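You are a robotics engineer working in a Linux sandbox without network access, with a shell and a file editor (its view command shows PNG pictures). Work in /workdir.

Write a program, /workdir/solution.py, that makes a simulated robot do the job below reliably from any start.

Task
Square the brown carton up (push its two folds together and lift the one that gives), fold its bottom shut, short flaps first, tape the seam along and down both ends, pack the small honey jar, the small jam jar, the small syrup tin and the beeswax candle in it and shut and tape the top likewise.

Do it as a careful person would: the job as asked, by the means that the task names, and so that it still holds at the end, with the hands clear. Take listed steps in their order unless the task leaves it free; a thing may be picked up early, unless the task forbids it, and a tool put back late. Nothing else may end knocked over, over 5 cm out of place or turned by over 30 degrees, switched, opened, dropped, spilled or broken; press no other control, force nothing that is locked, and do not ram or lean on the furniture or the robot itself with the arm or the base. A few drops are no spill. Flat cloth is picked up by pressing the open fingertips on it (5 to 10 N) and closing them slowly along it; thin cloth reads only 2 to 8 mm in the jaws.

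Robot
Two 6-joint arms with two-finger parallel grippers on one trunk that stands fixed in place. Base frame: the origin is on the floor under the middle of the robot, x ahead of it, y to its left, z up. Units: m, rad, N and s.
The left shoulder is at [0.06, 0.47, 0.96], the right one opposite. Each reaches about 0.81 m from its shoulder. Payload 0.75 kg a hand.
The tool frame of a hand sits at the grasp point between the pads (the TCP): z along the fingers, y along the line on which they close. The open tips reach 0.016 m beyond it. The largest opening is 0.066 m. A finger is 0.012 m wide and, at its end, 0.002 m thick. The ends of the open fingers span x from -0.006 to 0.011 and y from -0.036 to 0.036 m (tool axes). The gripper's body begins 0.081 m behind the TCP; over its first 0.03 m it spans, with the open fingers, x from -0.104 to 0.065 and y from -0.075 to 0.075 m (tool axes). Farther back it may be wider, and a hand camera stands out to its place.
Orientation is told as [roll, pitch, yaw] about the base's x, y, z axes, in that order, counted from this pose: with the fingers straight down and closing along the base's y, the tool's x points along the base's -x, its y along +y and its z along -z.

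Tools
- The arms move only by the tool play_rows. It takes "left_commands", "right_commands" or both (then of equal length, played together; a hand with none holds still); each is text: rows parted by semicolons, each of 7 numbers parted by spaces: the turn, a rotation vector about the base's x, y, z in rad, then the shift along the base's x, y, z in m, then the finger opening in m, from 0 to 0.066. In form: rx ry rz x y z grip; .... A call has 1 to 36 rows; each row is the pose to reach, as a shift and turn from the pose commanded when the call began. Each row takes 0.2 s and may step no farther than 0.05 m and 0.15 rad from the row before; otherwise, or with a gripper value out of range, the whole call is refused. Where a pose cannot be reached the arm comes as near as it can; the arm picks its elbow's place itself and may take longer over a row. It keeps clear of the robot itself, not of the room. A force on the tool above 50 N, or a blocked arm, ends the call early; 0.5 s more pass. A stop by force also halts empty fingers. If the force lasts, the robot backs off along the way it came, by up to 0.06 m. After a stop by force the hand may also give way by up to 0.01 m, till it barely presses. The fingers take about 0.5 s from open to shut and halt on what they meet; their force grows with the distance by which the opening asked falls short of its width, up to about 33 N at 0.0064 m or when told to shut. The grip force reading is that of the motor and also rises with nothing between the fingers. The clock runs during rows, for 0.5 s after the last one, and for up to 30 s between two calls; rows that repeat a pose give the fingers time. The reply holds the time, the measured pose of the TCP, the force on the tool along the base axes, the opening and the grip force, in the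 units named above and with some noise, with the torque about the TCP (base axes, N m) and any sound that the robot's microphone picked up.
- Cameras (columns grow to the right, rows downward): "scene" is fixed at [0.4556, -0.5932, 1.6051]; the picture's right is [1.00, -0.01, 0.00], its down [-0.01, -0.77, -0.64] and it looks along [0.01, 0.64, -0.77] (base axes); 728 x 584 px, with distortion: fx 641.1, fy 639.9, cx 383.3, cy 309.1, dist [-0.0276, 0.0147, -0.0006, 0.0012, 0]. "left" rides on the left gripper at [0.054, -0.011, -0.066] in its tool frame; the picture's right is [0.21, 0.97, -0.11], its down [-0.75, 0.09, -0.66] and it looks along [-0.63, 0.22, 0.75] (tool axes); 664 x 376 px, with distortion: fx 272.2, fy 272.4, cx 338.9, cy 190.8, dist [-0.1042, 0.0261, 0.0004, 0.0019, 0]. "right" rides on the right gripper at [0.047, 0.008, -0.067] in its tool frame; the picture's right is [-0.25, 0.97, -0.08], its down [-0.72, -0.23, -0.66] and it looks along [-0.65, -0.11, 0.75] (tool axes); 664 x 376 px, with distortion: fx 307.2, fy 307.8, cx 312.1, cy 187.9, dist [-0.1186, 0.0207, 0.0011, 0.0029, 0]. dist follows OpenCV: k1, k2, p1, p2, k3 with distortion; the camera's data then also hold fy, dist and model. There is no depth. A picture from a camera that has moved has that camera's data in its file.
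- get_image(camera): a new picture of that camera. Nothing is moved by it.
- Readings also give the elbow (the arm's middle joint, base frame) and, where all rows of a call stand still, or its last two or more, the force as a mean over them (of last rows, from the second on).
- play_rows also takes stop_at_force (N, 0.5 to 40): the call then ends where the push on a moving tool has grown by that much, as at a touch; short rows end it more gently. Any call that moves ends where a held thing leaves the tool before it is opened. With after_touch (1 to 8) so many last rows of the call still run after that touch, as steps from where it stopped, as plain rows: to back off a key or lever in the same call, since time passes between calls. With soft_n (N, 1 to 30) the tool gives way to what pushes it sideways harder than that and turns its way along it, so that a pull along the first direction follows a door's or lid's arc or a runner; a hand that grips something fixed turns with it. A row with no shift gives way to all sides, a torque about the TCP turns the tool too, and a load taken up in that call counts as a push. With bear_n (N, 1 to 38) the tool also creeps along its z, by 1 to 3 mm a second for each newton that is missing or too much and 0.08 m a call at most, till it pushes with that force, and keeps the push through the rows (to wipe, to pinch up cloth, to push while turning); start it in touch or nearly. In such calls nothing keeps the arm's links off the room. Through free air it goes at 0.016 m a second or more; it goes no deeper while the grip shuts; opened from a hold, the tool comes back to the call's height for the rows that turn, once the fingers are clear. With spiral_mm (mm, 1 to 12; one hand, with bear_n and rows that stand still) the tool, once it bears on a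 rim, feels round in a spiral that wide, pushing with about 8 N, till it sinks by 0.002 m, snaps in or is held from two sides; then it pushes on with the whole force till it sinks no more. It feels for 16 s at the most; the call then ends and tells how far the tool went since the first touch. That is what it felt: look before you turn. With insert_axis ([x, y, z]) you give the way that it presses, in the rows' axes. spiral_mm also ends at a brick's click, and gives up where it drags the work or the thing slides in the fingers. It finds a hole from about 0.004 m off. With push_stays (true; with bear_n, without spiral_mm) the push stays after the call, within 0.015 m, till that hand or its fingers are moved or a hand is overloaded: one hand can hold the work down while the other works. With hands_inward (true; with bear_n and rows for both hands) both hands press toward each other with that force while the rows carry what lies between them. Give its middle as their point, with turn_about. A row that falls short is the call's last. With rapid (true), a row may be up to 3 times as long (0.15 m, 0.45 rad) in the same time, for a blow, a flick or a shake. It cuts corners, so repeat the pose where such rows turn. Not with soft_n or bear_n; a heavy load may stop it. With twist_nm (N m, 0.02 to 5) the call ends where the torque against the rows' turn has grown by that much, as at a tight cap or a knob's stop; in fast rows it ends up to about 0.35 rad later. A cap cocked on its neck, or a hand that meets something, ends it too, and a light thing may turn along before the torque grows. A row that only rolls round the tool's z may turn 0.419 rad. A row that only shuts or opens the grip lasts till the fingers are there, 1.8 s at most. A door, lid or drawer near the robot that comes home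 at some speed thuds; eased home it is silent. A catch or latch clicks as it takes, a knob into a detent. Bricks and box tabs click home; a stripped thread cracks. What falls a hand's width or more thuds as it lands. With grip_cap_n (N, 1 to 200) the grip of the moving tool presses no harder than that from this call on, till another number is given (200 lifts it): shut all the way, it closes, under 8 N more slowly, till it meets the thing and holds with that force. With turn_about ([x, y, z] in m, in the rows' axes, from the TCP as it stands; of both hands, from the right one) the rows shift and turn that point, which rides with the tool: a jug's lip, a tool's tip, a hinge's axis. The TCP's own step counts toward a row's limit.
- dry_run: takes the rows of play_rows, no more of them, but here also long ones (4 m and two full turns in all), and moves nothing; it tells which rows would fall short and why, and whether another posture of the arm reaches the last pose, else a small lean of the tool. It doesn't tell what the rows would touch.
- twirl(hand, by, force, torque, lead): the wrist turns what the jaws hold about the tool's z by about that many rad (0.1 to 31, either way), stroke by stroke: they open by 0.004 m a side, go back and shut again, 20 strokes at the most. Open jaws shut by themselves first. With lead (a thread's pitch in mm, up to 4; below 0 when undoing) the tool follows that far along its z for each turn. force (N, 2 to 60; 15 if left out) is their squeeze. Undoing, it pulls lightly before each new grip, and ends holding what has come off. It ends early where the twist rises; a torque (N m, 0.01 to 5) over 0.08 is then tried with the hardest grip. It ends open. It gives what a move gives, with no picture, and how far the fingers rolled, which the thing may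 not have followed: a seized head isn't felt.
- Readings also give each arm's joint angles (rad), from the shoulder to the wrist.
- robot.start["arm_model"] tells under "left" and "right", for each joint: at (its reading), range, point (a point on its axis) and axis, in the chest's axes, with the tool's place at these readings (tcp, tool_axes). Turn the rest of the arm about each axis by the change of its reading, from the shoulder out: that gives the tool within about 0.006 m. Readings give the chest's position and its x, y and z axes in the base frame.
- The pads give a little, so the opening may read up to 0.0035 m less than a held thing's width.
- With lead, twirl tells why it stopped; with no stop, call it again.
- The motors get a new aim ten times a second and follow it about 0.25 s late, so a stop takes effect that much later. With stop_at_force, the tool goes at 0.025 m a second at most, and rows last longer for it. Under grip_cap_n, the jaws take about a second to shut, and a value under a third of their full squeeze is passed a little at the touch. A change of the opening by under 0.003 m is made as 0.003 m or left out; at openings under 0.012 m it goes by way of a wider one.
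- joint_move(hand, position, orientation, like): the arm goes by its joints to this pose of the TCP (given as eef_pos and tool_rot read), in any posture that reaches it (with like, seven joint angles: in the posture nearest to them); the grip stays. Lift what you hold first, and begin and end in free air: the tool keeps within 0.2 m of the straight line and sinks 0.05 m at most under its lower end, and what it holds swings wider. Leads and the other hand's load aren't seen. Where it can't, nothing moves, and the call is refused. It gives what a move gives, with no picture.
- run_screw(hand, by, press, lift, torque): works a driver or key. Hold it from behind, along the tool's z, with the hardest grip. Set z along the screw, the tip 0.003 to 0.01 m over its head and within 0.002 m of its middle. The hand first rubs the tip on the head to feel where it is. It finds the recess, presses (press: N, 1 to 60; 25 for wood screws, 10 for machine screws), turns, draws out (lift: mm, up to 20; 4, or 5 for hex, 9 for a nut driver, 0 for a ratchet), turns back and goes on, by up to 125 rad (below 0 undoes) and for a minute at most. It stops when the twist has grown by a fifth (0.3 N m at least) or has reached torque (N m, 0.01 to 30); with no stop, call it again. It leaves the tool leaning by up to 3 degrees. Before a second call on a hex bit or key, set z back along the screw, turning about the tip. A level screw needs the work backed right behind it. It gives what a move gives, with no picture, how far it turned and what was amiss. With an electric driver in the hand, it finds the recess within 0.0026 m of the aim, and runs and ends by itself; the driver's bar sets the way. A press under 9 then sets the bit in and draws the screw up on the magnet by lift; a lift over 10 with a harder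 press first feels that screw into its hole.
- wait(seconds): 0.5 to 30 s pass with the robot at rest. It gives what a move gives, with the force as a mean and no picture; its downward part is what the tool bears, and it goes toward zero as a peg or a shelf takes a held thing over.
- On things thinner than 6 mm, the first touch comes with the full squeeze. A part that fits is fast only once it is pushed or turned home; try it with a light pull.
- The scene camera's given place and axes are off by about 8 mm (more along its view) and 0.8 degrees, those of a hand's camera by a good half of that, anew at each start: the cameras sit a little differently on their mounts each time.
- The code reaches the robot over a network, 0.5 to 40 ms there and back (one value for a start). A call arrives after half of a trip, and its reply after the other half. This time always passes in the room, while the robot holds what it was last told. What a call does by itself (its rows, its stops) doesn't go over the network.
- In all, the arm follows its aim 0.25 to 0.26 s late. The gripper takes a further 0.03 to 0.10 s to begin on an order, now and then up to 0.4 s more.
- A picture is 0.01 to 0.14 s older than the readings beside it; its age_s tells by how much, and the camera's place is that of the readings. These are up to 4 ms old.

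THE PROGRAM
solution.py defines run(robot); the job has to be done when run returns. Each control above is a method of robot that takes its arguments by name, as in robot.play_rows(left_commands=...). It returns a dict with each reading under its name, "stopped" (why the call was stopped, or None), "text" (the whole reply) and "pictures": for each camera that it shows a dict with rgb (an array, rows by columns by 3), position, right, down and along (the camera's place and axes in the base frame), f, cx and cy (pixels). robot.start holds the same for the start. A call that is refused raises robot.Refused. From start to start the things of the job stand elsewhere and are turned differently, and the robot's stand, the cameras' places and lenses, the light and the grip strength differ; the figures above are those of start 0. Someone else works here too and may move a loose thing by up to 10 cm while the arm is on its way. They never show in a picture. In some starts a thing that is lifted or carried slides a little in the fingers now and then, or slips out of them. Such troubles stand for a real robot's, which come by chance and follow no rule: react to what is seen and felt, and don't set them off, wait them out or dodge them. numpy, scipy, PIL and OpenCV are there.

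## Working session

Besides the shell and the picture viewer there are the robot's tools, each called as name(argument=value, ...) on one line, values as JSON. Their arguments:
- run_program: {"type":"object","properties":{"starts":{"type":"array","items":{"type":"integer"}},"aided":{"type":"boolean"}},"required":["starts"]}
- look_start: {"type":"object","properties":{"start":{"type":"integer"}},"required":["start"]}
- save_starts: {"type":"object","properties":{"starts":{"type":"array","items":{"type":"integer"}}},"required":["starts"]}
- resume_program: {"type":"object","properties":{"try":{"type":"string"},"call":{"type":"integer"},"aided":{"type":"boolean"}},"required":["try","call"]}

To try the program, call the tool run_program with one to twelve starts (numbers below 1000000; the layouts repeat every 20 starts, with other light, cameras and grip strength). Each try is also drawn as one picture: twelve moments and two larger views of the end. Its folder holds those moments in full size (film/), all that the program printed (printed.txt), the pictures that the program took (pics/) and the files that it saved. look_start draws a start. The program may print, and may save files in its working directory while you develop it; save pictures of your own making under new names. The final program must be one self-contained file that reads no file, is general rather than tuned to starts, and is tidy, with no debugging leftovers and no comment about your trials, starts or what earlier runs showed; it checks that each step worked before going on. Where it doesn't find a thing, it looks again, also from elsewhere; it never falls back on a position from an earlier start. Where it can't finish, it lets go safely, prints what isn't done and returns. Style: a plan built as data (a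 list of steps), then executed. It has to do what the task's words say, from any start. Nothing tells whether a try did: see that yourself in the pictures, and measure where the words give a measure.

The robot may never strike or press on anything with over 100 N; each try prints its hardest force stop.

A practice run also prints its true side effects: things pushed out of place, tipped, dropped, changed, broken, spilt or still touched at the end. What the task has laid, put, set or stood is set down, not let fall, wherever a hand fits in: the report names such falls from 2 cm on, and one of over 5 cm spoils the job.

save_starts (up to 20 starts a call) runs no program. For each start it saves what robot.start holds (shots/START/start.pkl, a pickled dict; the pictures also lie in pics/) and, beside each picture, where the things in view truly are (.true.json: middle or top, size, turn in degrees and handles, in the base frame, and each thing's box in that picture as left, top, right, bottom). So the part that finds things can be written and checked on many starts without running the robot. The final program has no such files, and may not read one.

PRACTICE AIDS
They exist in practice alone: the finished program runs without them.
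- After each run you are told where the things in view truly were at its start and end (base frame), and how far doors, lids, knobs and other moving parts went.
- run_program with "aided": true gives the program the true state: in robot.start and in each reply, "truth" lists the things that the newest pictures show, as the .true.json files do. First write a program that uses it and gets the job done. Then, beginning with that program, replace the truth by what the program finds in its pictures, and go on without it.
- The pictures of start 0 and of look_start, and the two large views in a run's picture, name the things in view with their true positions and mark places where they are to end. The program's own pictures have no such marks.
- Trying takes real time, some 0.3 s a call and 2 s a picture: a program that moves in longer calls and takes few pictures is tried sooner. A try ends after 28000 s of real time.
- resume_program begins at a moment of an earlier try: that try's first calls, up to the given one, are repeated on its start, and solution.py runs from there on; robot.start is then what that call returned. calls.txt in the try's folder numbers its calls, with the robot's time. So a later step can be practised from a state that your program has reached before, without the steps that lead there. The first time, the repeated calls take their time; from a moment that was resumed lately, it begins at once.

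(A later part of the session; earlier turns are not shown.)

```bash
cd /workdir/dev; cat dj.py; cat w.py lm.py
```

```text
# ======== dev harness
import pickle, io, glob, os, time, traceback
np.set_printoptions(suppress=True, linewidth=200, precision=3)
def tdict(r): return {t["name"].replace("brown carton ", ""): t for t in (r.get("truth") or [])}
def flat_frame(T):
    a = np.array(T["back wall"]["pivot"]); b = np.array(T["left wall"]["centre"])
    ey = unit((b - a) * [1, 1, 0]); ex = np.cross(ey, Z); o = a + ey * 0.29; o[2] = a[2] - 0.0095
    return Pose(o, np.column_stack([ex, ey, Z]))
def ints(v): return "(" + ",".join("%d" % round(x) for x in v) + ")"
class Pk(pickle.Pickler):
    def persistent_id(s, o):
        if isinstance(o, type) and globals().get(o.__name__) is o and o.__module__ == Pose.__module__: return o.__name__
        if isinstance(o, Spy): return "robot"
class Unpk(pickle.Unpickler):
    def persistent_load(s, n): return None if n == "robot" else globals()[n]
def dumps(o):
    f = io.BytesIO(); Pk(f).dump(o); return f.getvalue()
def loads(b): return Unpk(io.BytesIO(b)).load()
def records(path):
    with open(path, "rb") as f:
        while True:
            try: yield pickle.load(f)
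            except EOFError: return
class Spy:
    """wraps the robot: keeps the truth, logs the pictures"""
    def __init__(s, robot): s.r = robot; s.start = robot.start; s.Refused = robot.Refused; s.T = tdict(robot.start); s.first = dict(s.T); s.n = 0; s.fresh = {}
    def __getattr__(s, name):
        def call(**k):
            r = getattr(s.r, name)(**k); s.n += 1; s.fresh = tdict(r); s.T.update(s.fresh); s.first = {**s.T, **s.first}; s.last = r
            if name != "get_image":
                odd = [l for l in r["text"].split("\n") if not l.startswith(("clock", "left_", "right_", "chest", "left joints", "right joints", "stops so"))]
                if odd: note("TEXT", s.n, " | ".join(odd)[:200])
            return r
        return call
def note(*a):
    with open("notes.txt", "a") as f: print(*a, file=f)
def true_carton(T, M, like):
    """carton model from the truth, with the conventions of the model like"""
    k = {n: M @ np.array(T[n + " wall"]["centre"]) for n in ("left", "right", "back")}; c = (k["left"] + k["right"]) / 2; F = like.frame
    ey = unit(k["left"] - k["right"]); sy = np.sign(ey @ F.R[:, 1]); u = unit(k["back"] - c); su = np.sign(u @ F.R[:, 0])
    C = Carton(np.r_[c[:2], like.place[2], rad(heading(ey * sy) - 90)]); C.on_flaps, C.lying = like.on_flaps, like.lying; C.shear[0] = math.asin(u @ ey * su * sy)
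    end = "bottom" if like.on_flaps else "top"; names = [("back", "front")[int(su < 0)], ("left", "right")[int(sy < 0)], ("back", "front")[int(su > 0)], ("left", "right")[int(sy > 0)]]
    C.flaps = np.radians([T.get(f"{n} {end} flap", dict(now=0))["now"] for n in names]); C.dz = c[2] - C.frame.p[2]
    return C
def cdiff(C, D): return "%s yaw%.0f sh%.0f/%.0f fl%s/%s" % (ints((C.place - D.place)[:3] @ table_frame(D.place).R * 1000), deg(wrap(C.place[3] - D.place[3])), deg(C.shear[0]), deg(D.shear[0]), ints(np.degrees(C.flaps)), ints(np.degrees(D.flaps)))
def harness(Base):
    class DevJob(Base):
        def __init__(s, robot):
            super().__init__(Spy(robot)); s.M = Pose(); s.tag = "start"; s.done = []
            if robot.start["clock"] > 0.5:
                key = np.r_[robot.start["left_eef_pos"], robot.start["right_eef_pos"]]; best = (9, None)
                for f in sorted(glob.glob("/workdir/runs/*/marks.pkl"))[::-1][:80]:
                    for st in records(f):
                        d = norm(st["key"] - key) + 0.00002 * abs(st["clock"] - robot.start["clock"])
                        if d < best[0]: best = (d, st, f)
                spy = s.robot; s.__dict__.update(loads(best[1]["state"])); s.robot = spy; spy.T = {**best[1]["T"], **spy.T}; s.take(dict(robot.start, stopped=None))
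                print("resumed", best[2].split("/")[-2], best[1]["tag"], "%.4f" % best[0]); assert best[0] < 0.02
        def state(s): return dumps({k: v for k, v in s.__dict__.items() if k not in ("robot", "reply", "views")})
        def mark(s, tag):
            note("MARK", tag, "call", s.robot.n, "t=%.1f" % s.reply["clock"]); s.tag = tag
            pickle.dump(dict(tag=tag, n=s.robot.n, clock=s.reply["clock"], key=np.r_[s.reply["left_eef_pos"], s.reply["right_eef_pos"]], state=s.state(), T=s.robot.T, reply={k: v for k, v in s.reply.items() if k != "pictures"}), open("marks.pkl", "ab"))
        def look(s, *eyes):
            views = []
            for eye in eyes:
                for v in super().look(eye):
                    views.append(v); p = s.robot.last["pictures"][v.camera.name]
                    pickle.dump(dict(n=s.robot.n, tag=s.tag, cam=v.camera.name, pic={k: x for k, x in p.items() if k != "rgb"}, T=dict(s.robot.T), fresh=list(s.robot.fresh), state=s.state()), open("looks.pkl", "ab"))
            return views
        def true(s, name): return next((t for k, t in s.robot.T.items() if name in k), None)
        def err(s, th):
            t = s.true(th.name)
            if th.place is None: return th.name[:2] + " MISS%.2f" % getattr(th, "score", 0)
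            if not t: return th.name[:2] + "?"
            e = th.frame.inv() @ (s.M @ np.array(t["centre"])) * 1000; e[2] = (deg(th.place[3]) - t["yaw"] + 90) % 180 - 90
            return "%s%.2f/%d%s" % (th.name[:2], th.score, getattr(th, "support", 0), ints(e if len(th.yaws) > 1 else e[:2]))
        def survey(s):
            super().survey()
            if "back wall" in s.robot.T:
                s.M = s.flat.frame @ flat_frame(s.robot.T).inv(); pickle.dump(s.robot.first, open("truth.pkl", "wb"))
                note(ints((s.M @ s.flat.frame.p - s.flat.frame.p) * 1000), ints(s.table.half[:2] * 200), "scene" in s.cameras, *[s.err(t) for t in (s.gun, *s.items)])
        def track(s, views, **k):
            if not hasattr(Base, "track"): D = true_carton(s.robot.T, s.M, s.carton); note("guess", cdiff(s.carton, D), "dz%.0f" % (D.dz * 1000)); k.get("peek") or s.carton.__dict__.update(D.__dict__); return
            r = super().track(views, **k)
            if s.robot.T: note("track", cdiff(s.carton, true_carton(s.robot.T, s.M, s.carton)), r)
            return r
        def peek(s, tag):
            s.say(tag, F=s.carton.frame)
            if s.robot.T: note("   ", cdiff(s.carton, true_carton(s.robot.T, s.M, s.carton)).split(" fl")[0])
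        def gunsay(s, tag, top):
            R = s.right; held = s.held[R][1]; G = R.pose @ held; g = s.robot.fresh.get("red tape gun"); t = ""
            if g and "handles" in g:
                dc = G.inv() @ (s.M @ np.array(g["centre"])) - Z * 0.029; dh = G.inv() @ (s.M @ np.array(g["handles"][0])) - vec(-.094, -.0168, 0.029); w = np.cross(X, dc - dh) / 0.094
                D = true_carton(s.robot.T, s.M, s.carton).frame @ Pose(Z * (HALF_HEIGHT + CARD / 2))
                t = "true%s slip%s%s carton%s" % (ints(D.inv() @ (G @ Pose(dc + Z * 0.029, rotv(w)) @ (s.gun.roller - Z * 0.029)) * 1000), ints(dc * 1000), ints(np.degrees(w[1:])), ints(top.inv() @ D.p * 1000))
            note(tag, ints(top.inv() @ (G @ s.gun.roller) * 1000), "F" + ints(R.force @ top.R), t, "g%.0f" % s.give)
        def pick(s, th, choose):
            r = super().pick(th, choose); note("picked", th.name, r[0].name, "w%.3f" % r[0].width, "score %.2f" % th.score, s.reply[r[0].name + "_gripper_force"]); return r
        def find_again(s, th, views, radius):
            ok = super().find_again(th, views, radius); note("again", len(views), ok, s.err(th)); return ok
        def angles(s):
            return " ".join("%s=%.0f" % ("".join(w[0] if w != "back" else "k" for w in n.split()[:2]), t["now"]) for n, t in sorted(s.robot.T.items()) if "now" in t and abs(t["now"]) > 1.6 and n not in ("back wall", "right wall"))
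        def say(s, tag="", arms=None, F=Pose()):
            note(tag, *["%s%s e%s F%s" % (a.name[0].upper(), ints(F.inv() @ a.pose.p * 1000), ints((a.pose.p - a.goal.p) @ F.R * 1000), ints(a.force @ F.R)) for a in (s.arms if arms is None else arms)], s.angles())
    return DevJob
def dev_run(robot, *steps):
    j = harness(Job)(robot)
    try:
        for name in steps:
            if name not in j.done: getattr(j, name.split(":")[0])(*name.split(":")[2:]); j.done.append(name); j.mark(name)
    except (Trouble, robot.Refused) as e: print("TROUBLE", name, str(e)[:200], [f.lineno for f in traceback.extract_tb(e.__traceback__)][1:]); note("TROUBLE", e)
    return j
"""offline: loads all parts + harness; looks(run_dir) rebuilds the views"""
import glob as _g, os as _o, sys
for _f in sorted(_g.glob("/workdir/dev/p[0-9]_*.py")) + ["/workdir/dev/dj.py"]: exec(compile(open(_f).read(), _f, "exec"))
sys.path.insert(0, "/workdir/dev"); from plot import grid
def rdir(run, n=""): return sorted(_g.glob(f"/workdir/runs/{run:03d}_*{n}"))[0]
class State: pass
def state(blob):
    j = object.__new__(globals().get("Job", Worker)); j.__dict__.update(loads(blob)); return j
def looks(d, j=None, tags=None):
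    """views of a run, tied to the cameras of state j (default: last mark)"""
    j = j or state(list(records(d + "/marks.pkl"))[-1]["state"]); cams = {c.name: c for c in j.cameras.values()}; out = []
    files = [f for f in sorted(_g.glob(d + "/pics/*.png"), key=lambda f: int(_o.path.basename(f).split("_")[0]))]; R = list(records(d + "/looks.pkl")); files = files[-len(R):]
    for r, f in zip(R, files):
        if r["cam"] not in cams or (tags and r["tag"] not in tags): continue
        assert r["cam"] in f
        then = state(r["state"]); c = cams[r["cam"]]
        if c.arm: a = getattr(then, c.name); keep = c.arm.reading, c.arm.q; c.arm.reading, c.arm.q = a.reading, a.q
        v = View(c, dict(r["pic"], rgb=cv2.imread(f)[..., ::-1].copy())); v.then, v.T, v.tag, v.n, v.fresh = then, r["T"], r["tag"], r["n"], r["fresh"]; out.append(v)
        if c.arm: c.arm.reading, c.arm.q = keep
    return j, out
def draw(v, P=(), col=(0, 255, 0), im=None, s=1, px=False):
    if im is None: im = cv2.resize(v.rgb[..., ::-1], None, fx=s, fy=s, interpolation=cv2.INTER_CUBIC if s > 1 else cv2.INTER_AREA)
    if len(P):
        for u in (P if px else v.project(np.reshape(P, (-1, 3)))):
            if v.holds(u): cv2.circle(im, tuple((((u + .5) * s - .5) * 16).astype(int)), 16, col, -1, cv2.LINE_AA, 4)
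    return im
def patch(v, im, c, r=0.05, size=100):
    k = r * v.focus[0] / (v.pose.inv() @ c)[2]; u = v.project(c); h = size / 2
    return cv2.warpAffine(im, np.array([[k / h, 0, u[0] - k], [0, k / h, u[1] - k]]), (size, size), flags=cv2.WARP_INVERSE_MAP | cv2.INTER_LINEAR)
"""offline job on a true layout"""
exec(open("/workdir/dev/w.py").read())
LAY = pickle.load(open("/workdir/dev/lay.pkl", "rb"))
EDGE = {0: (334, -30, 9), 1: (245, -51, -2), 2: (212, -60, -6), 3: (281, 7, 13), 4: (236, -8, 8), 5: (243, -116, -9), 6: (280, 11, 10), 7: (222, -71, -1), 8: (286, -35, -4), 9: (238, -55, -7), 14: (250, -50, 0), 16: (250, -50, 0)}
def layout(n, cls=None, robot=None):
    r = robot or State(); r.start = pickle.load(open(f"/workdir/shots/{n}/start.pkl", "rb")); j = (cls or Job)(r); T = LAY[n]; F = flat_frame(T); j.level = z = F.p[2]
    j.flat.place = np.r_[F.p, rad(heading(F.R[:, 0]))]
    for th in (*j.items, j.gun):
        t = [t for k, t in T.items() if th.name in k][0]; th.place = np.r_[t["centre"][:2], z, rad(t["yaw"])]
    t = T.get("carton leaflet", dict(centre=[0.84, 0, 0], yaw=-69) if n == 0 else dict(centre=[0.8, 0, 0], yaw=-90)); j.leaflet.place = np.r_[(np.array(t["centre"]) - spin(Z, t["yaw"] + 90) @ X * 0.103)[:2], z, rad(t["yaw"] + 90)]
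    if n in EDGE: x, y, a = EDGE[n]; j.table = Solid(Pose((x / 1e3, y / 1e3, z - 0.4), spin(Z, a)) @ Pose(X * 0.35), (0.35, 0.6, 0.4))
    else: j.table = state(list(records(rdir(53, 100 + n) + "/marks.pkl"))[-1]["state"]).table; j.table.pose.p[2] = z - 0.4
    g = lattice(np.arange(0.14, 0.92, 0.015), np.arange(-0.78, 0.78, 0.015), [z]).reshape(-1, 3); j.spots = g[(j.table.distance(g - Z * 0.1) < -0.055)]
    return j
```

```bash
cd /workdir/dev; cat p0_core.py p5_robot.py; cat mj.py m3 mkd all.sh plot.py
```

```text
import contextlib
import heapq
import itertools
import math

import cv2
import numpy as np
from scipy.optimize import least_squares
from scipy.spatial.transform import Rotation

X, Y, Z = np.eye(3)
DOWN = np.diag([-1.0, 1.0, -1.0])
HANDS = ("left", "right")
rad, deg = math.radians, math.degrees


class Trouble(Exception):
    """A step did not do what it should."""


# ---------------------------------------------------------------- geometry

def vec(*values):
    return np.array(values, float)


def norm(v):
    return float(np.linalg.norm(v))


def unit(v):
    return np.asarray(v, float) / norm(v)


def wrap(angle):
    return (angle + np.pi) % (2 * np.pi) - np.pi


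def rotv(v):
    return cv2.Rodrigues(np.asarray(v, float))[0]


def logr(turn):
    return Rotation.from_matrix(turn).as_rotvec()


def spin(axis, degrees):
    return rotv(axis * rad(degrees))


def heading(v):
    return deg(math.atan2(v[1], v[0]))


def aim(azimuth, tilt, roll=0.0):
    """Tool axes: fingers tilted from straight down toward the azimuth, rolled about themselves."""
    return spin(Z, azimuth) @ spin(-Y, tilt) @ DOWN @ spin(Z, roll)


class Pose:
    """A rigid frame."""

    def __init__(self, p=(0, 0, 0), R=np.eye(3)):
        self.p, self.R = np.array(p, float), R

    def __matmul__(self, other):
        if isinstance(other, Pose):
            return Pose(self.p + self.R @ other.p, self.R @ other.R)
        return self.p + np.asarray(other, float) @ self.R.T

    def __add__(self, shift):
        return Pose(self.p + shift, self.R)

    def inv(self):
        return Pose(-self.p @ self.R, self.R.T)

    def blend(self, other, share):
        return Pose(self.p + share * (other.p - self.p), rotv(share * logr(other.R @ self.R.T)) @ self.R)


# ---------------------------------------------------------------- arms

UPPER_ARM, FOREARM, WRIST_TO_TCP, CRANK = 0.30585, 0.3, 0.1998, 0.19595
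JOINT_LOW = vec(-3.0, -1.75, 0.33, -3.0, -1.80, -3.02)
JOINT_HIGH = vec(3.0, 1.20, 3.05, 3.0, 2.17, 3.02)
JOINT_PACE = vec(0.07, 0.07, 0.08, 0.11, 0.11, 0.13)
JOINT_SWEEP = vec(0.6, 0.6, 0.45, 0.2, 0.22, 0.12)
RELAXED = vec(0, 0, 1.6, 0, 1.2, 0)
JOINT_SAG = vec(0, 0.041, 0.025, 0.08, 0.03, 0)
JOINT_DRAG = vec(0.003, 0.007, 0.009, 0.0027, 0.0045, 0.0036)
JOINT_DRAG_BY_LEVER = vec(0, 0.023, 0, 0, 0, 0)
JOINT_STIFFNESS = vec(200, 265, 227, 30, 60, 20)
LEAST_BEND = 0.16
OPEN = 0.066
TIP = Pose((0.0025, 0, 0.016))


class Arm:
    """One arm. Its poses are those of the point between the fingertips, as they truly lie."""

    def __init__(self, name, start):
        self.name = name
        self.side = 1 if name == "left" else -1
        self.shoulder = vec(0.06, 0.47 * self.side, 0.96)
        self.errors = np.zeros(12)
        self.load = (0.0, np.zeros(3))
        self.bulk = np.zeros((0, 4))
        self.read(start)
        self.hold_here()
        self.grip = min(self.width, OPEN) if start[name + "_gripper_force"] < 4 else 0.0

    def read(self, reply):
        name = self.name
        self.reading = Pose(reply[name + "_eef_pos"],
                            Rotation.from_euler("xyz", reply[name + "_tool_rot"]).as_matrix() @ DOWN)
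        near = np.array(reply[name + "_joint angles"])[[0, 1, 3, 4, 5, 6]]
        near[[0, 3, 5]] *= -self.side
        self.q = self.solve(self.reading, near) if abs(near[4]) > 0.3 and near[2] > 0.6 else near
        self.force = np.array(reply[name + "_contact_force"])
        self.width = reply[name + "_grip_width"]

    def hold_here(self):
        """After a stop the robot holds the arm by an aim of its own, which is only roughly known till the next swing."""
        self.q_sent, self.lead, self.adrift = self.q, np.zeros(6), True
        self.sent = self.command(self.q)

    def levers(self, q, point):
        """The arm of a weight at this point of the tool about each joint."""
        height = (self.chain(q) @ point)[2]
        return np.array([height - (self.chain(q + d) @ point)[2] for d in np.eye(6) * 1e-5]) / 1e-5

    def command(self, q):
        """Takes q as the next aim; returns the pose to ask for, ahead of the joints' friction and sag."""
        self.lead = np.clip(self.lead + (q - self.q_sent) / 0.0015, -1, 1)
        self.q_sent = q
        own = self.levers(q, vec(0, 0, -0.11))
        sag = JOINT_SAG * own + self.load[0] * self.levers(q, self.load[1]) / JOINT_STIFFNESS
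        return self.chain(q - sag + self.lead * (JOINT_DRAG + JOINT_DRAG_BY_LEVER * np.abs(own)))

    def chain(self, q):
        """The TCP as the motors would read it at these joint angles."""
        waist = rotv(Z * q[0])
        forearm = waist @ rotv(Y * (q[1] + q[2]))
        R = forearm @ rotv(Z * q[3]) @ rotv(Y * q[4]) @ rotv(Z * q[5])
        upper = waist @ vec(math.sin(q[1] + CRANK), 0, math.cos(q[1] + CRANK))
        return Pose(self.shoulder + upper * UPPER_ARM + forearm[:, 2] * FOREARM + R[:, 2] * WRIST_TO_TCP, R)

    def solve(self, tcp, near):
        wrist = tcp.p - tcp.R[:, 2] * WRIST_TO_TCP - self.shoulder
        d = min(max(norm(wrist), 0.05), UPPER_ARM + FOREARM - 1e-5)
        waist = math.atan2(wrist[1], wrist[0])
        lift = (math.atan2(norm(wrist[:2]), wrist[2]) - CRANK
                - math.acos((UPPER_ARM ** 2 + d * d - FOREARM ** 2) / (2 * UPPER_ARM * d)))
        elbow = CRANK + math.acos((d * d - UPPER_ARM ** 2 - FOREARM ** 2) / (2 * UPPER_ARM * FOREARM))
        M = (rotv(Z * waist) @ rotv(Y * (lift + elbow))).T @ tcp.R
        twist, bend = math.atan2(M[1, 2], M[0, 2]), math.acos(min(1.0, max(-1.0, M[2, 2])))
        roll = math.atan2(M[2, 1], -M[2, 0])
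        if near[4] < 0:
            twist, bend, roll = wrap(twist + np.pi), -bend, wrap(roll + np.pi)
        return vec(waist, lift, elbow, twist, bend, roll)

    def place(self, q, errors=None):
        """The true fingertip pose at these joint readings."""
        e = self.errors if errors is None else errors
        return self.chain(q + e[:6]) @ Pose(R=rotv(e[6:9])) @ TIP + e[9:12]

    def joints(self, pose, near=RELAXED):
        e = self.errors
        return self.solve((pose + -e[9:12]) @ TIP.inv() @ Pose(R=rotv(-e[6:9])), near) - e[:6]

    def pressing(self, pose, force, point=(0, 0, 0)):
        """The aim that makes the soft joints push with this force where the tool's point is stopped at the pose."""
        q = self.joints(pose, self.q_sent)
        torque = np.array([(self.place(q + d) @ point - self.place(q) @ point) @ force for d in np.eye(6) * 1e-5]) / 1e-5
        return self.place(q + torque / JOINT_STIFFNESS)

    def strain(self, q):
        """The torque that the arm's weight and its load put on the shoulder."""
        return 6.05 * math.sin(q[1] + 0.165) + 3.43 * math.sin(q[1] + q[2]) + self.load[0] * self.levers(q, self.load[1])[1]

    @property
    def pose(self):
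        return self.place(self.q)

    @property
    def goal(self):
        return self.place(self.q_sent)

    @property
    def has_card(self):
        return 0.001 < self.width < 0.006


class Body:
    """Both arms, moved through lists of waypoints: poses, openings, or (pose, opening) pairs."""

    heard = ""

    def __init__(self, robot):
        self.robot = robot
        self.left, self.right = (Arm(name, robot.start) for name in HANDS)
        self.arms = (self.left, self.right)
        self.reply = robot.start

    def move(self, paths, step=0.03, turn=0.12, by_joints=False, **options):
        """Plays the paths in step with each other; tells whether they ran to their end."""
        rows = {arm: [] for arm in paths}
        now = {arm: (arm.goal, arm.q_sent, arm.grip) for arm in paths}
        for i in range(max(map(len, paths.values()))):
            ends = {}
            for arm, path in paths.items():
                point = path[min(i, len(path) - 1)]
                if not isinstance(point, tuple):
                    point = (point, now[arm][2]) if isinstance(point, Pose) else (now[arm][0], point)
                ends[arm] = point
            count = max(math.ceil(max(norm(end.p - now[arm][0].p) / step,
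                                      norm(logr(end.R @ now[arm][0].R.T)) / turn, 1) - 1e-3)
                        for arm, (end, _) in ends.items())
            for _ in range(8):
                legs = {arm: self.leg(arm, *now[arm][:2], ends[arm][0], count, by_joints) for arm in paths}
                haste = max(self.haste(arm, [now[arm][1]] + leg) for arm, leg in legs.items())
                if haste <= 1:
                    break
                count = math.ceil(count * min(haste, 1.6))
            else:
                raise Trouble("a path passes a posture that the wrist cannot follow")
            for arm, leg in legs.items():
                rows[arm] += [(q, ends[arm][1]) for q in leg]
                now[arm] = (ends[arm][0], leg[-1], ends[arm][1])
        return self.play(rows, **options)

    @staticmethod
    def leg(arm, start, q, end, count, by_joints):
        leg = []
        last = arm.joints(end, q) if by_joints else None
        for i in range(1, count + 1):
            if by_joints:
                leg.append(q + (last - q) * i / count)
            else:
                leg.append(arm.joints(start.blend(end, i / count), leg[-1] if leg else q))
            if (np.any(leg[-1] < np.minimum(JOINT_LOW, q - 1e-3)) or np.any(leg[-1] > np.maximum(JOINT_HIGH, q + 1e-3))
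                    or abs(leg[-1][4]) < min(LEAST_BEND, abs(q[4]) - 1e-3)):
                raise Trouble(f"the {arm.name} arm does not reach {end.p.round(3)} (joints {leg[-1].round(2)})")
        return leg

    @staticmethod
    def haste(arm, leg):
        """The largest step of a leg, as a share of what one row may take."""
        poses = [arm.chain(q) for q in leg]
        return max([np.abs(np.diff(leg, axis=0) / (2 * JOINT_PACE)).max()]
                   + [max(norm(b.p - a.p) / 0.047, norm(logr(b.R @ a.R.T)) / 0.143) for a, b in zip(poses, poses[1:])])

    def play(self, rows, **options):
        arms = list(rows)
        table = [[(arm.sent, arm.grip) for arm in arms]]
        for row in zip(*rows.values()):
            last, new = table[-1], [(arm.command(q), grip) for arm, (q, grip) in zip(arms, row)]
            parts = max(math.ceil(max(norm(b.p - a.p) / 0.049, norm(logr(b.R @ a.R.T)) / 0.147, 1))
                        for (a, _), (b, _) in zip(last, new))
            table += [[(a.blend(b, (i + 1) / parts), grip) for (a, _), (b, grip) in zip(last, new)] for i in range(parts)]
        for first in range(1, len(table), 36):
            commands = {}
            for arm, path in zip(arms, zip(*table[first:first + 36])):
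                commands[arm.name + "_commands"] = "; ".join(
                    " ".join(f"{n:.5f}" for n in (*logr(pose.R @ arm.sent.R.T), *(pose.p - arm.sent.p), grip))
                    for pose, grip in path)
                arm.sent, arm.grip = path[-1]
            self.take(self.robot.play_rows(**commands, **options))
            if self.reply["stopped"]:
                return False
        return True

    def swing(self, arm, pose, near=RELAXED):
        """Goes by the joints, also into another posture of the wrist."""
        q = arm.joints(pose, near)
        arm.sent, arm.adrift = arm.command(q), False
        like = np.insert(q * vec(-arm.side, 1, 1, -arm.side, 1, -arm.side), 2, 0)
        self.take(self.robot.joint_move(hand=arm.name, position=arm.sent.p.tolist(), like=like.tolist(),
                                        orientation=Rotation.from_matrix(arm.sent.R @ DOWN).as_euler("xyz").tolist()))

    def take(self, reply):
        self.reply = reply
        self.heard += "".join(line for line in reply["text"].splitlines() if line.startswith("heard"))
        for arm in self.arms:
            arm.read(reply)
            if reply["stopped"]:
                arm.hold_here()

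    def settle(self, targets, tolerance=0.002, tries=3):
        """Trims the commands till the soft arms truly stand at their targets."""
        for _ in range(tries):
            paths = {}
            for arm, target in targets.items():
                shift, turn = target.p - arm.pose.p, logr(target.R @ arm.pose.R.T)
                if norm(shift) > 0.04:
                    raise Trouble(f"the {arm.name} hand is held up")
                if norm(shift) > tolerance or norm(turn) > 12 * tolerance:
                    paths[arm] = [Pose(arm.goal.p + 0.9 * shift, rotv(0.8 * turn) @ arm.goal.R)]
            if not paths:
                return
            self.move(paths)



# ---------------------------------------------------------------- keeping clear

FINGER_BALLS = vec((0, 0, -0.005, 0.005), (0, 0.003, -0.025, 0.011), (0, 0.006, -0.05, 0.016), (0, 0.008, -0.075, 0.022))
RAIL_BALLS = vec((0.016, 0.062, -0.11, 0.016), (-0.016, 0.062, -0.11, 0.016), (0, 0.03, -0.115, 0.03))
BODY_BALLS = vec((-0.088, 0, -0.131, 0.03), (-0.05, 0, -0.145, 0.022), (0.05, 0, -0.093, 0.021),
                 (0, 0, -0.135, 0.036), (0, 0, -0.18, 0.036), (0, 0, -0.216, 0.036))
STAND = Solid(Pose((0, 0, 0.4)), (0.18, 0.62, 0.435))


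def carried(balls, pose):
    return np.column_stack([pose @ balls[:, :3], balls[:, 3]])


def hand_balls(pose, opening):
    """The hand as rows of (x, y, z, radius)."""
    half = np.vstack([FINGER_BALLS + (0, opening / 2, 0, 0), RAIL_BALLS])
    return carried(np.vstack([half, half * (1, -1, 1, 1), BODY_BALLS]), pose)


def arm_balls(arm, q, opening):
    """The hand, what it holds, and the links."""
    pose = arm.place(q)
    wrist = pose @ vec(0, 0, -0.216)
    elbow = arm.shoulder + rotv(Z * q[0]) @ vec(math.sin(q[1] + CRANK), 0, math.cos(q[1] + CRANK)) * UPPER_ARM
    links = np.column_stack([stroke(wrist, elbow, 7)[1:], np.full(6, 0.034)])
    return np.vstack([hand_balls(pose, opening), carried(arm.bulk, pose), links])


def gaps(balls, solids):
    """How near the balls come to each solid."""
    return np.array([np.min(solid.distance(balls[:, :3]) - balls[:, 3]) for solid in solids])


def gap(balls, solids):
    return gaps(balls, solids).min(initial=1.0)


class Balls:
    """Balls as an obstacle."""

    def __init__(self, balls):
        self.balls = balls

    def distance(self, points):
        return np.min(np.linalg.norm(points[:, None] - self.balls[:, :3], axis=-1) - self.balls[:, 3], axis=1)


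def ease(arm, pose, near=RELAXED):
    """How far the joints stay from their ends, and the wrist from straight, at this pose; below 0 it is out of reach."""
    q = arm.joints(pose, near)
    return min(np.min(q - JOINT_LOW), np.min(JOINT_HIGH - q), q[4] * np.sign(near[4]) - LEAST_BEND - 0.04)


def route(arm, end, opening, solids, margin=0.02, dodges=()):
    """Postures that lead the arm from its aim to the end posture by straight ways of the joints, clear of the solids."""
    start = arm.q_sent
    needed = np.minimum.reduce([gaps(arm_balls(arm, q, opening), solids) - 0.004 for q in (start, end)] + [np.full(len(solids), margin)])
    stops = []
    for q in (start, end):
        pose = arm.place(q)
        inward = unit((arm.shoulder - pose.p) * (1, 1, 0))
        for shift in (pose.R[:, 2] * -0.05, Z * 0.04, Z * 0.1 + inward * 0.02, Z * 0.18 + inward * 0.06, Z * 0.1 + inward * 0.12,
                      Z * 0.26 + inward * 0.12, *dodges):
            stops.append(arm.joints(pose + shift, q))
        stops += [np.r_[q[0], lift, elbow, q[3:]] for lift, elbow in ((-0.6, 2.1), (-0.4, 1.6), (-0.9, 2.0))]
    nodes = [start, end] + [q for q in stops if np.all((q > JOINT_LOW) & (q < JOINT_HIGH)) and q[4] * np.sign(start[4]) > 0.2]

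    def is_clear(a, b):
        between = np.linspace(a, b, 3 + int(np.sum(np.abs(b - a) * JOINT_SWEEP) / 0.02))
        return np.all(gaps(np.vstack([arm_balls(arm, q, opening) for q in between]), solids) >= needed)

    def length(i, j):
        return norm((nodes[i] - nodes[j]) * JOINT_SWEEP) + 0.02

    queue, reached = [(0.0, 0.0, [0])], set()
    while queue:
        _, so_far, path = heapq.heappop(queue)
        if path[-1] in reached or (len(path) > 1 and not is_clear(nodes[path[-2]], nodes[path[-1]])):
            continue
        if path[-1] == 1:
            return [nodes[i] for i in path[1:]]
        reached.add(path[-1])
        for i in set(range(len(nodes))) - reached:
            heapq.heappush(queue, (so_far + length(path[-1], i) + length(i, 1), so_far + length(path[-1], i), path + [i]))
    return None
"""ideal mock of the job on true layouts: mj.py 'step step' layouts"""
import warnings; warnings.simplefilter("ignore")
exec(open("/workdir/dev/lm.py").read())
class Mock:
    class Refused(Exception): pass
    def boot(s): s.now = dict(s.start); s.arms = {h: Arm(h, s.start) for h in HANDS}; s.t = 0
    def play_rows(s, **k):
        for h, a in s.arms.items():
            if h + "_commands" in k:
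                rows = k[h + "_commands"].split(";"); real = getattr(s.j, h); q = real.q_sent.copy(); P = real.chain(q); q[[0, 3, 5]] *= -a.side; w = float(rows[-1].split()[6])
                s.now.update({h + "_eef_pos": list(P.p), h + "_tool_rot": list(Rotation.from_matrix(P.R @ DOWN.T).as_euler("xyz")), h + "_joint angles": list(np.insert(q, 2, 0)), h + "_grip_width": max(w, s.j.between.get(h, 0))})
        s.t += 0.5 + 0.2 * len(rows); s.now["clock"] = s.t; s.now["text"] = "heard: rip snap"
        return dict(s.now)
    def joint_move(s, hand, **k): return s.play_rows(**{hand + "_commands": "0 0 0 0 0 0 %f" % s.now[hand + "_grip_width"]})
    def wait(s, seconds): return dict(s.now)
class MJ(Job):
    def look(s, *e): return []
    def find_again(s, *a): return True
    def track(s, *a, **k): return True
    def say(s, *a, **k): pass
    peek = gunsay = gauge = say
    def mark(s, *a): pass
    def pick(s, th, choose):
        def c():
            r = choose(); s.between[r[0].name] = r[2]; return r
        p = th.place.copy(); r = super().pick(th, c); s.log.append(th.name[:3] + ints(p[:2] * 100)); return r
    def put(s, arm, frame, *a, **k):
        super().put(arm, frame, *a, **k); s.between[arm.name] = 0; s.log[-1] += ints(frame.p[:2] * 100)
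if os.path.exists("/workdir/dev/mj_extra.py"): exec(open("/workdir/dev/mj_extra.py").read())
def mock(n, steps):
    r = Mock(); j = layout(n, MJ, r); r.boot(); r.j = j; j.between = {}; j.log = []; t = time.time()
    try:
        for a in j.arms: j.swing(a, mirrored(a, *REST))
        for name in steps: getattr(j, name.split(":")[0])(*name.split(":")[2:])
        print(n, "ok %.0fs/%.0fs" % (r.t, time.time() - t), *j.log, flush=True)
    except Trouble as e: print(n, name, e, ["%s:%d" % (f.name, f.lineno) for f in traceback.extract_tb(e.__traceback__) if "p7" in f.filename or "p6" in f.filename or "p8" in f.filename], *j.log, flush=True)
    return j
if __name__ == "__main__" and len(sys.argv) > 1 and sys.argv[0].endswith("mj.py"):
    for n in map(int, sys.argv[2:] or range(20)): mock(n, sys.argv[1].split())
#!/bin/bash
cd /workdir/dev; . ./all.sh; (V=1 python3 mj.py "$ALL" $(seq 0 9) > /tmp/a.txt 2>&1 & V=1 python3 mj.py "$ALL" $(seq 10 19) > /tmp/b.txt 2>&1; wait); cat /tmp/a.txt /tmp/b.txt | awk '/^    packing/{p=p" "$3 substr($4,1,1)} /^[0-9A-Z]/{if($2=="ok")printf "%s:%s; ",$1,p; else print "\n"substr($0,1,170),p; p=""}'
#!/bin/bash
# mkd step step ... : dev solution that runs these Job methods
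cd /workdir/dev; s=""; for a in "$@"; do s="$s, \"$a\""; done; (cat p[0-9]_*.py dj.py; echo "def run(robot): dev_run(robot$s)") > ../solution.py; python3 -m py_compile ../solution.py; date
ALL="square_up stand_up fold_first fold_long tape turn_over flare pack:a:0 pack:b:1 pack:c:2 pack:d:3 fold_first:top fold_long:top tape:top"
import numpy as np, cv2
def scatter(series, title="", w=400, h=280, lines=False):
    im = np.full((h, w, 3), 255, np.uint8); A = np.vstack([np.column_stack(s) for s in series]); lo, hi = A.min(0), A.max(0); hi = np.maximum(hi, lo + 1e-9)
    f = lambda x, y: (int(10 + (x - lo[0]) / (hi[0] - lo[0]) * (w - 20)), int(h - 10 - (y - lo[1]) / (hi[1] - lo[1]) * (h - 40)))
    cv2.line(im, f(lo[0], 0), f(hi[0], 0), (200,) * 3); cv2.line(im, f(0, lo[1]), f(0, hi[1]), (200,) * 3)
    for s, c in zip(series, [(200, 0, 0), (0, 0, 220), (0, 150, 0), (0, 150, 220), (200, 0, 200), (0, 0, 0)]):
        P = [f(x, y) for x, y in zip(*s)]
        for p in P: cv2.circle(im, p, 2, c, -1)
        if lines: cv2.polylines(im, [np.array(P)], False, c)
    cv2.putText(im, "%s x[%.3g,%.3g] y[%.3g,%.3g]" % (title, lo[0], hi[0], lo[1], hi[1]), (4, 14), 0, 0.42, (0, 0, 0)); cv2.rectangle(im, (0, 0), (w - 1, h - 1), (0, 0, 0))
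    return im
def grid(ims, cols, name="b"):
    ims = ims + [np.zeros_like(ims[0])] * (-len(ims) % cols)
    cv2.imwrite("/workdir/my/%s.png" % name, np.vstack([np.hstack(ims[i:i + cols]) for i in range(0, len(ims), cols)]))
```

```bash
cd /workdir; ls runs | awk -F_ '$1>=59' | tr '\n' ' '; echo; du -sh runs; df -h /workdir | tail -1; ls runs/093_start200 runs/096_start213; ls runs/096_start213/pics | head -8;  ls runs/096_start213/pics | wc -l
```

```text
059_start1 059_start2 059_start4 060_start4 060_start5 060_start8 061_start4 061_start8 062_start8 063_start8 064_start8 065_start8 066_start8 067_start8 068_start24 068_start28 068_start31 069_start24 069_start27 069_start28 070_start27 071_start27 072_start27 073_start27 074_start27 075_start27 076_start27 077_start27 078_start27 079_start27 080_start27 081_start27 082_start27 083_start27 084_start120 084_start125 084_start138 085_start125 086_start125 087_start125 088_start125 089_start125 090_start125 091_start125 092_start125 093_start200 093_start201 093_start206 093_start212 093_start213 093_start218 094_start212 095_start212 096_start213 
2.3G	runs
/dev/vda        252G  3.8G   78G   5% /
runs/093_start200:
calls.txt
film
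film.png
looks.pkl
marks.pkl
notes.txt
pics
printed.txt
solution.py
truth.pkl

runs/096_start213:
calls.txt
film
film.png
looks.pkl
marks.pkl
notes.txt
pics
printed.txt
solution.py
254_left.json
254_left.png
256_right.json
256_right.png
257_scene.json
257_scene.png
262_left.json
262_left.png
128
```

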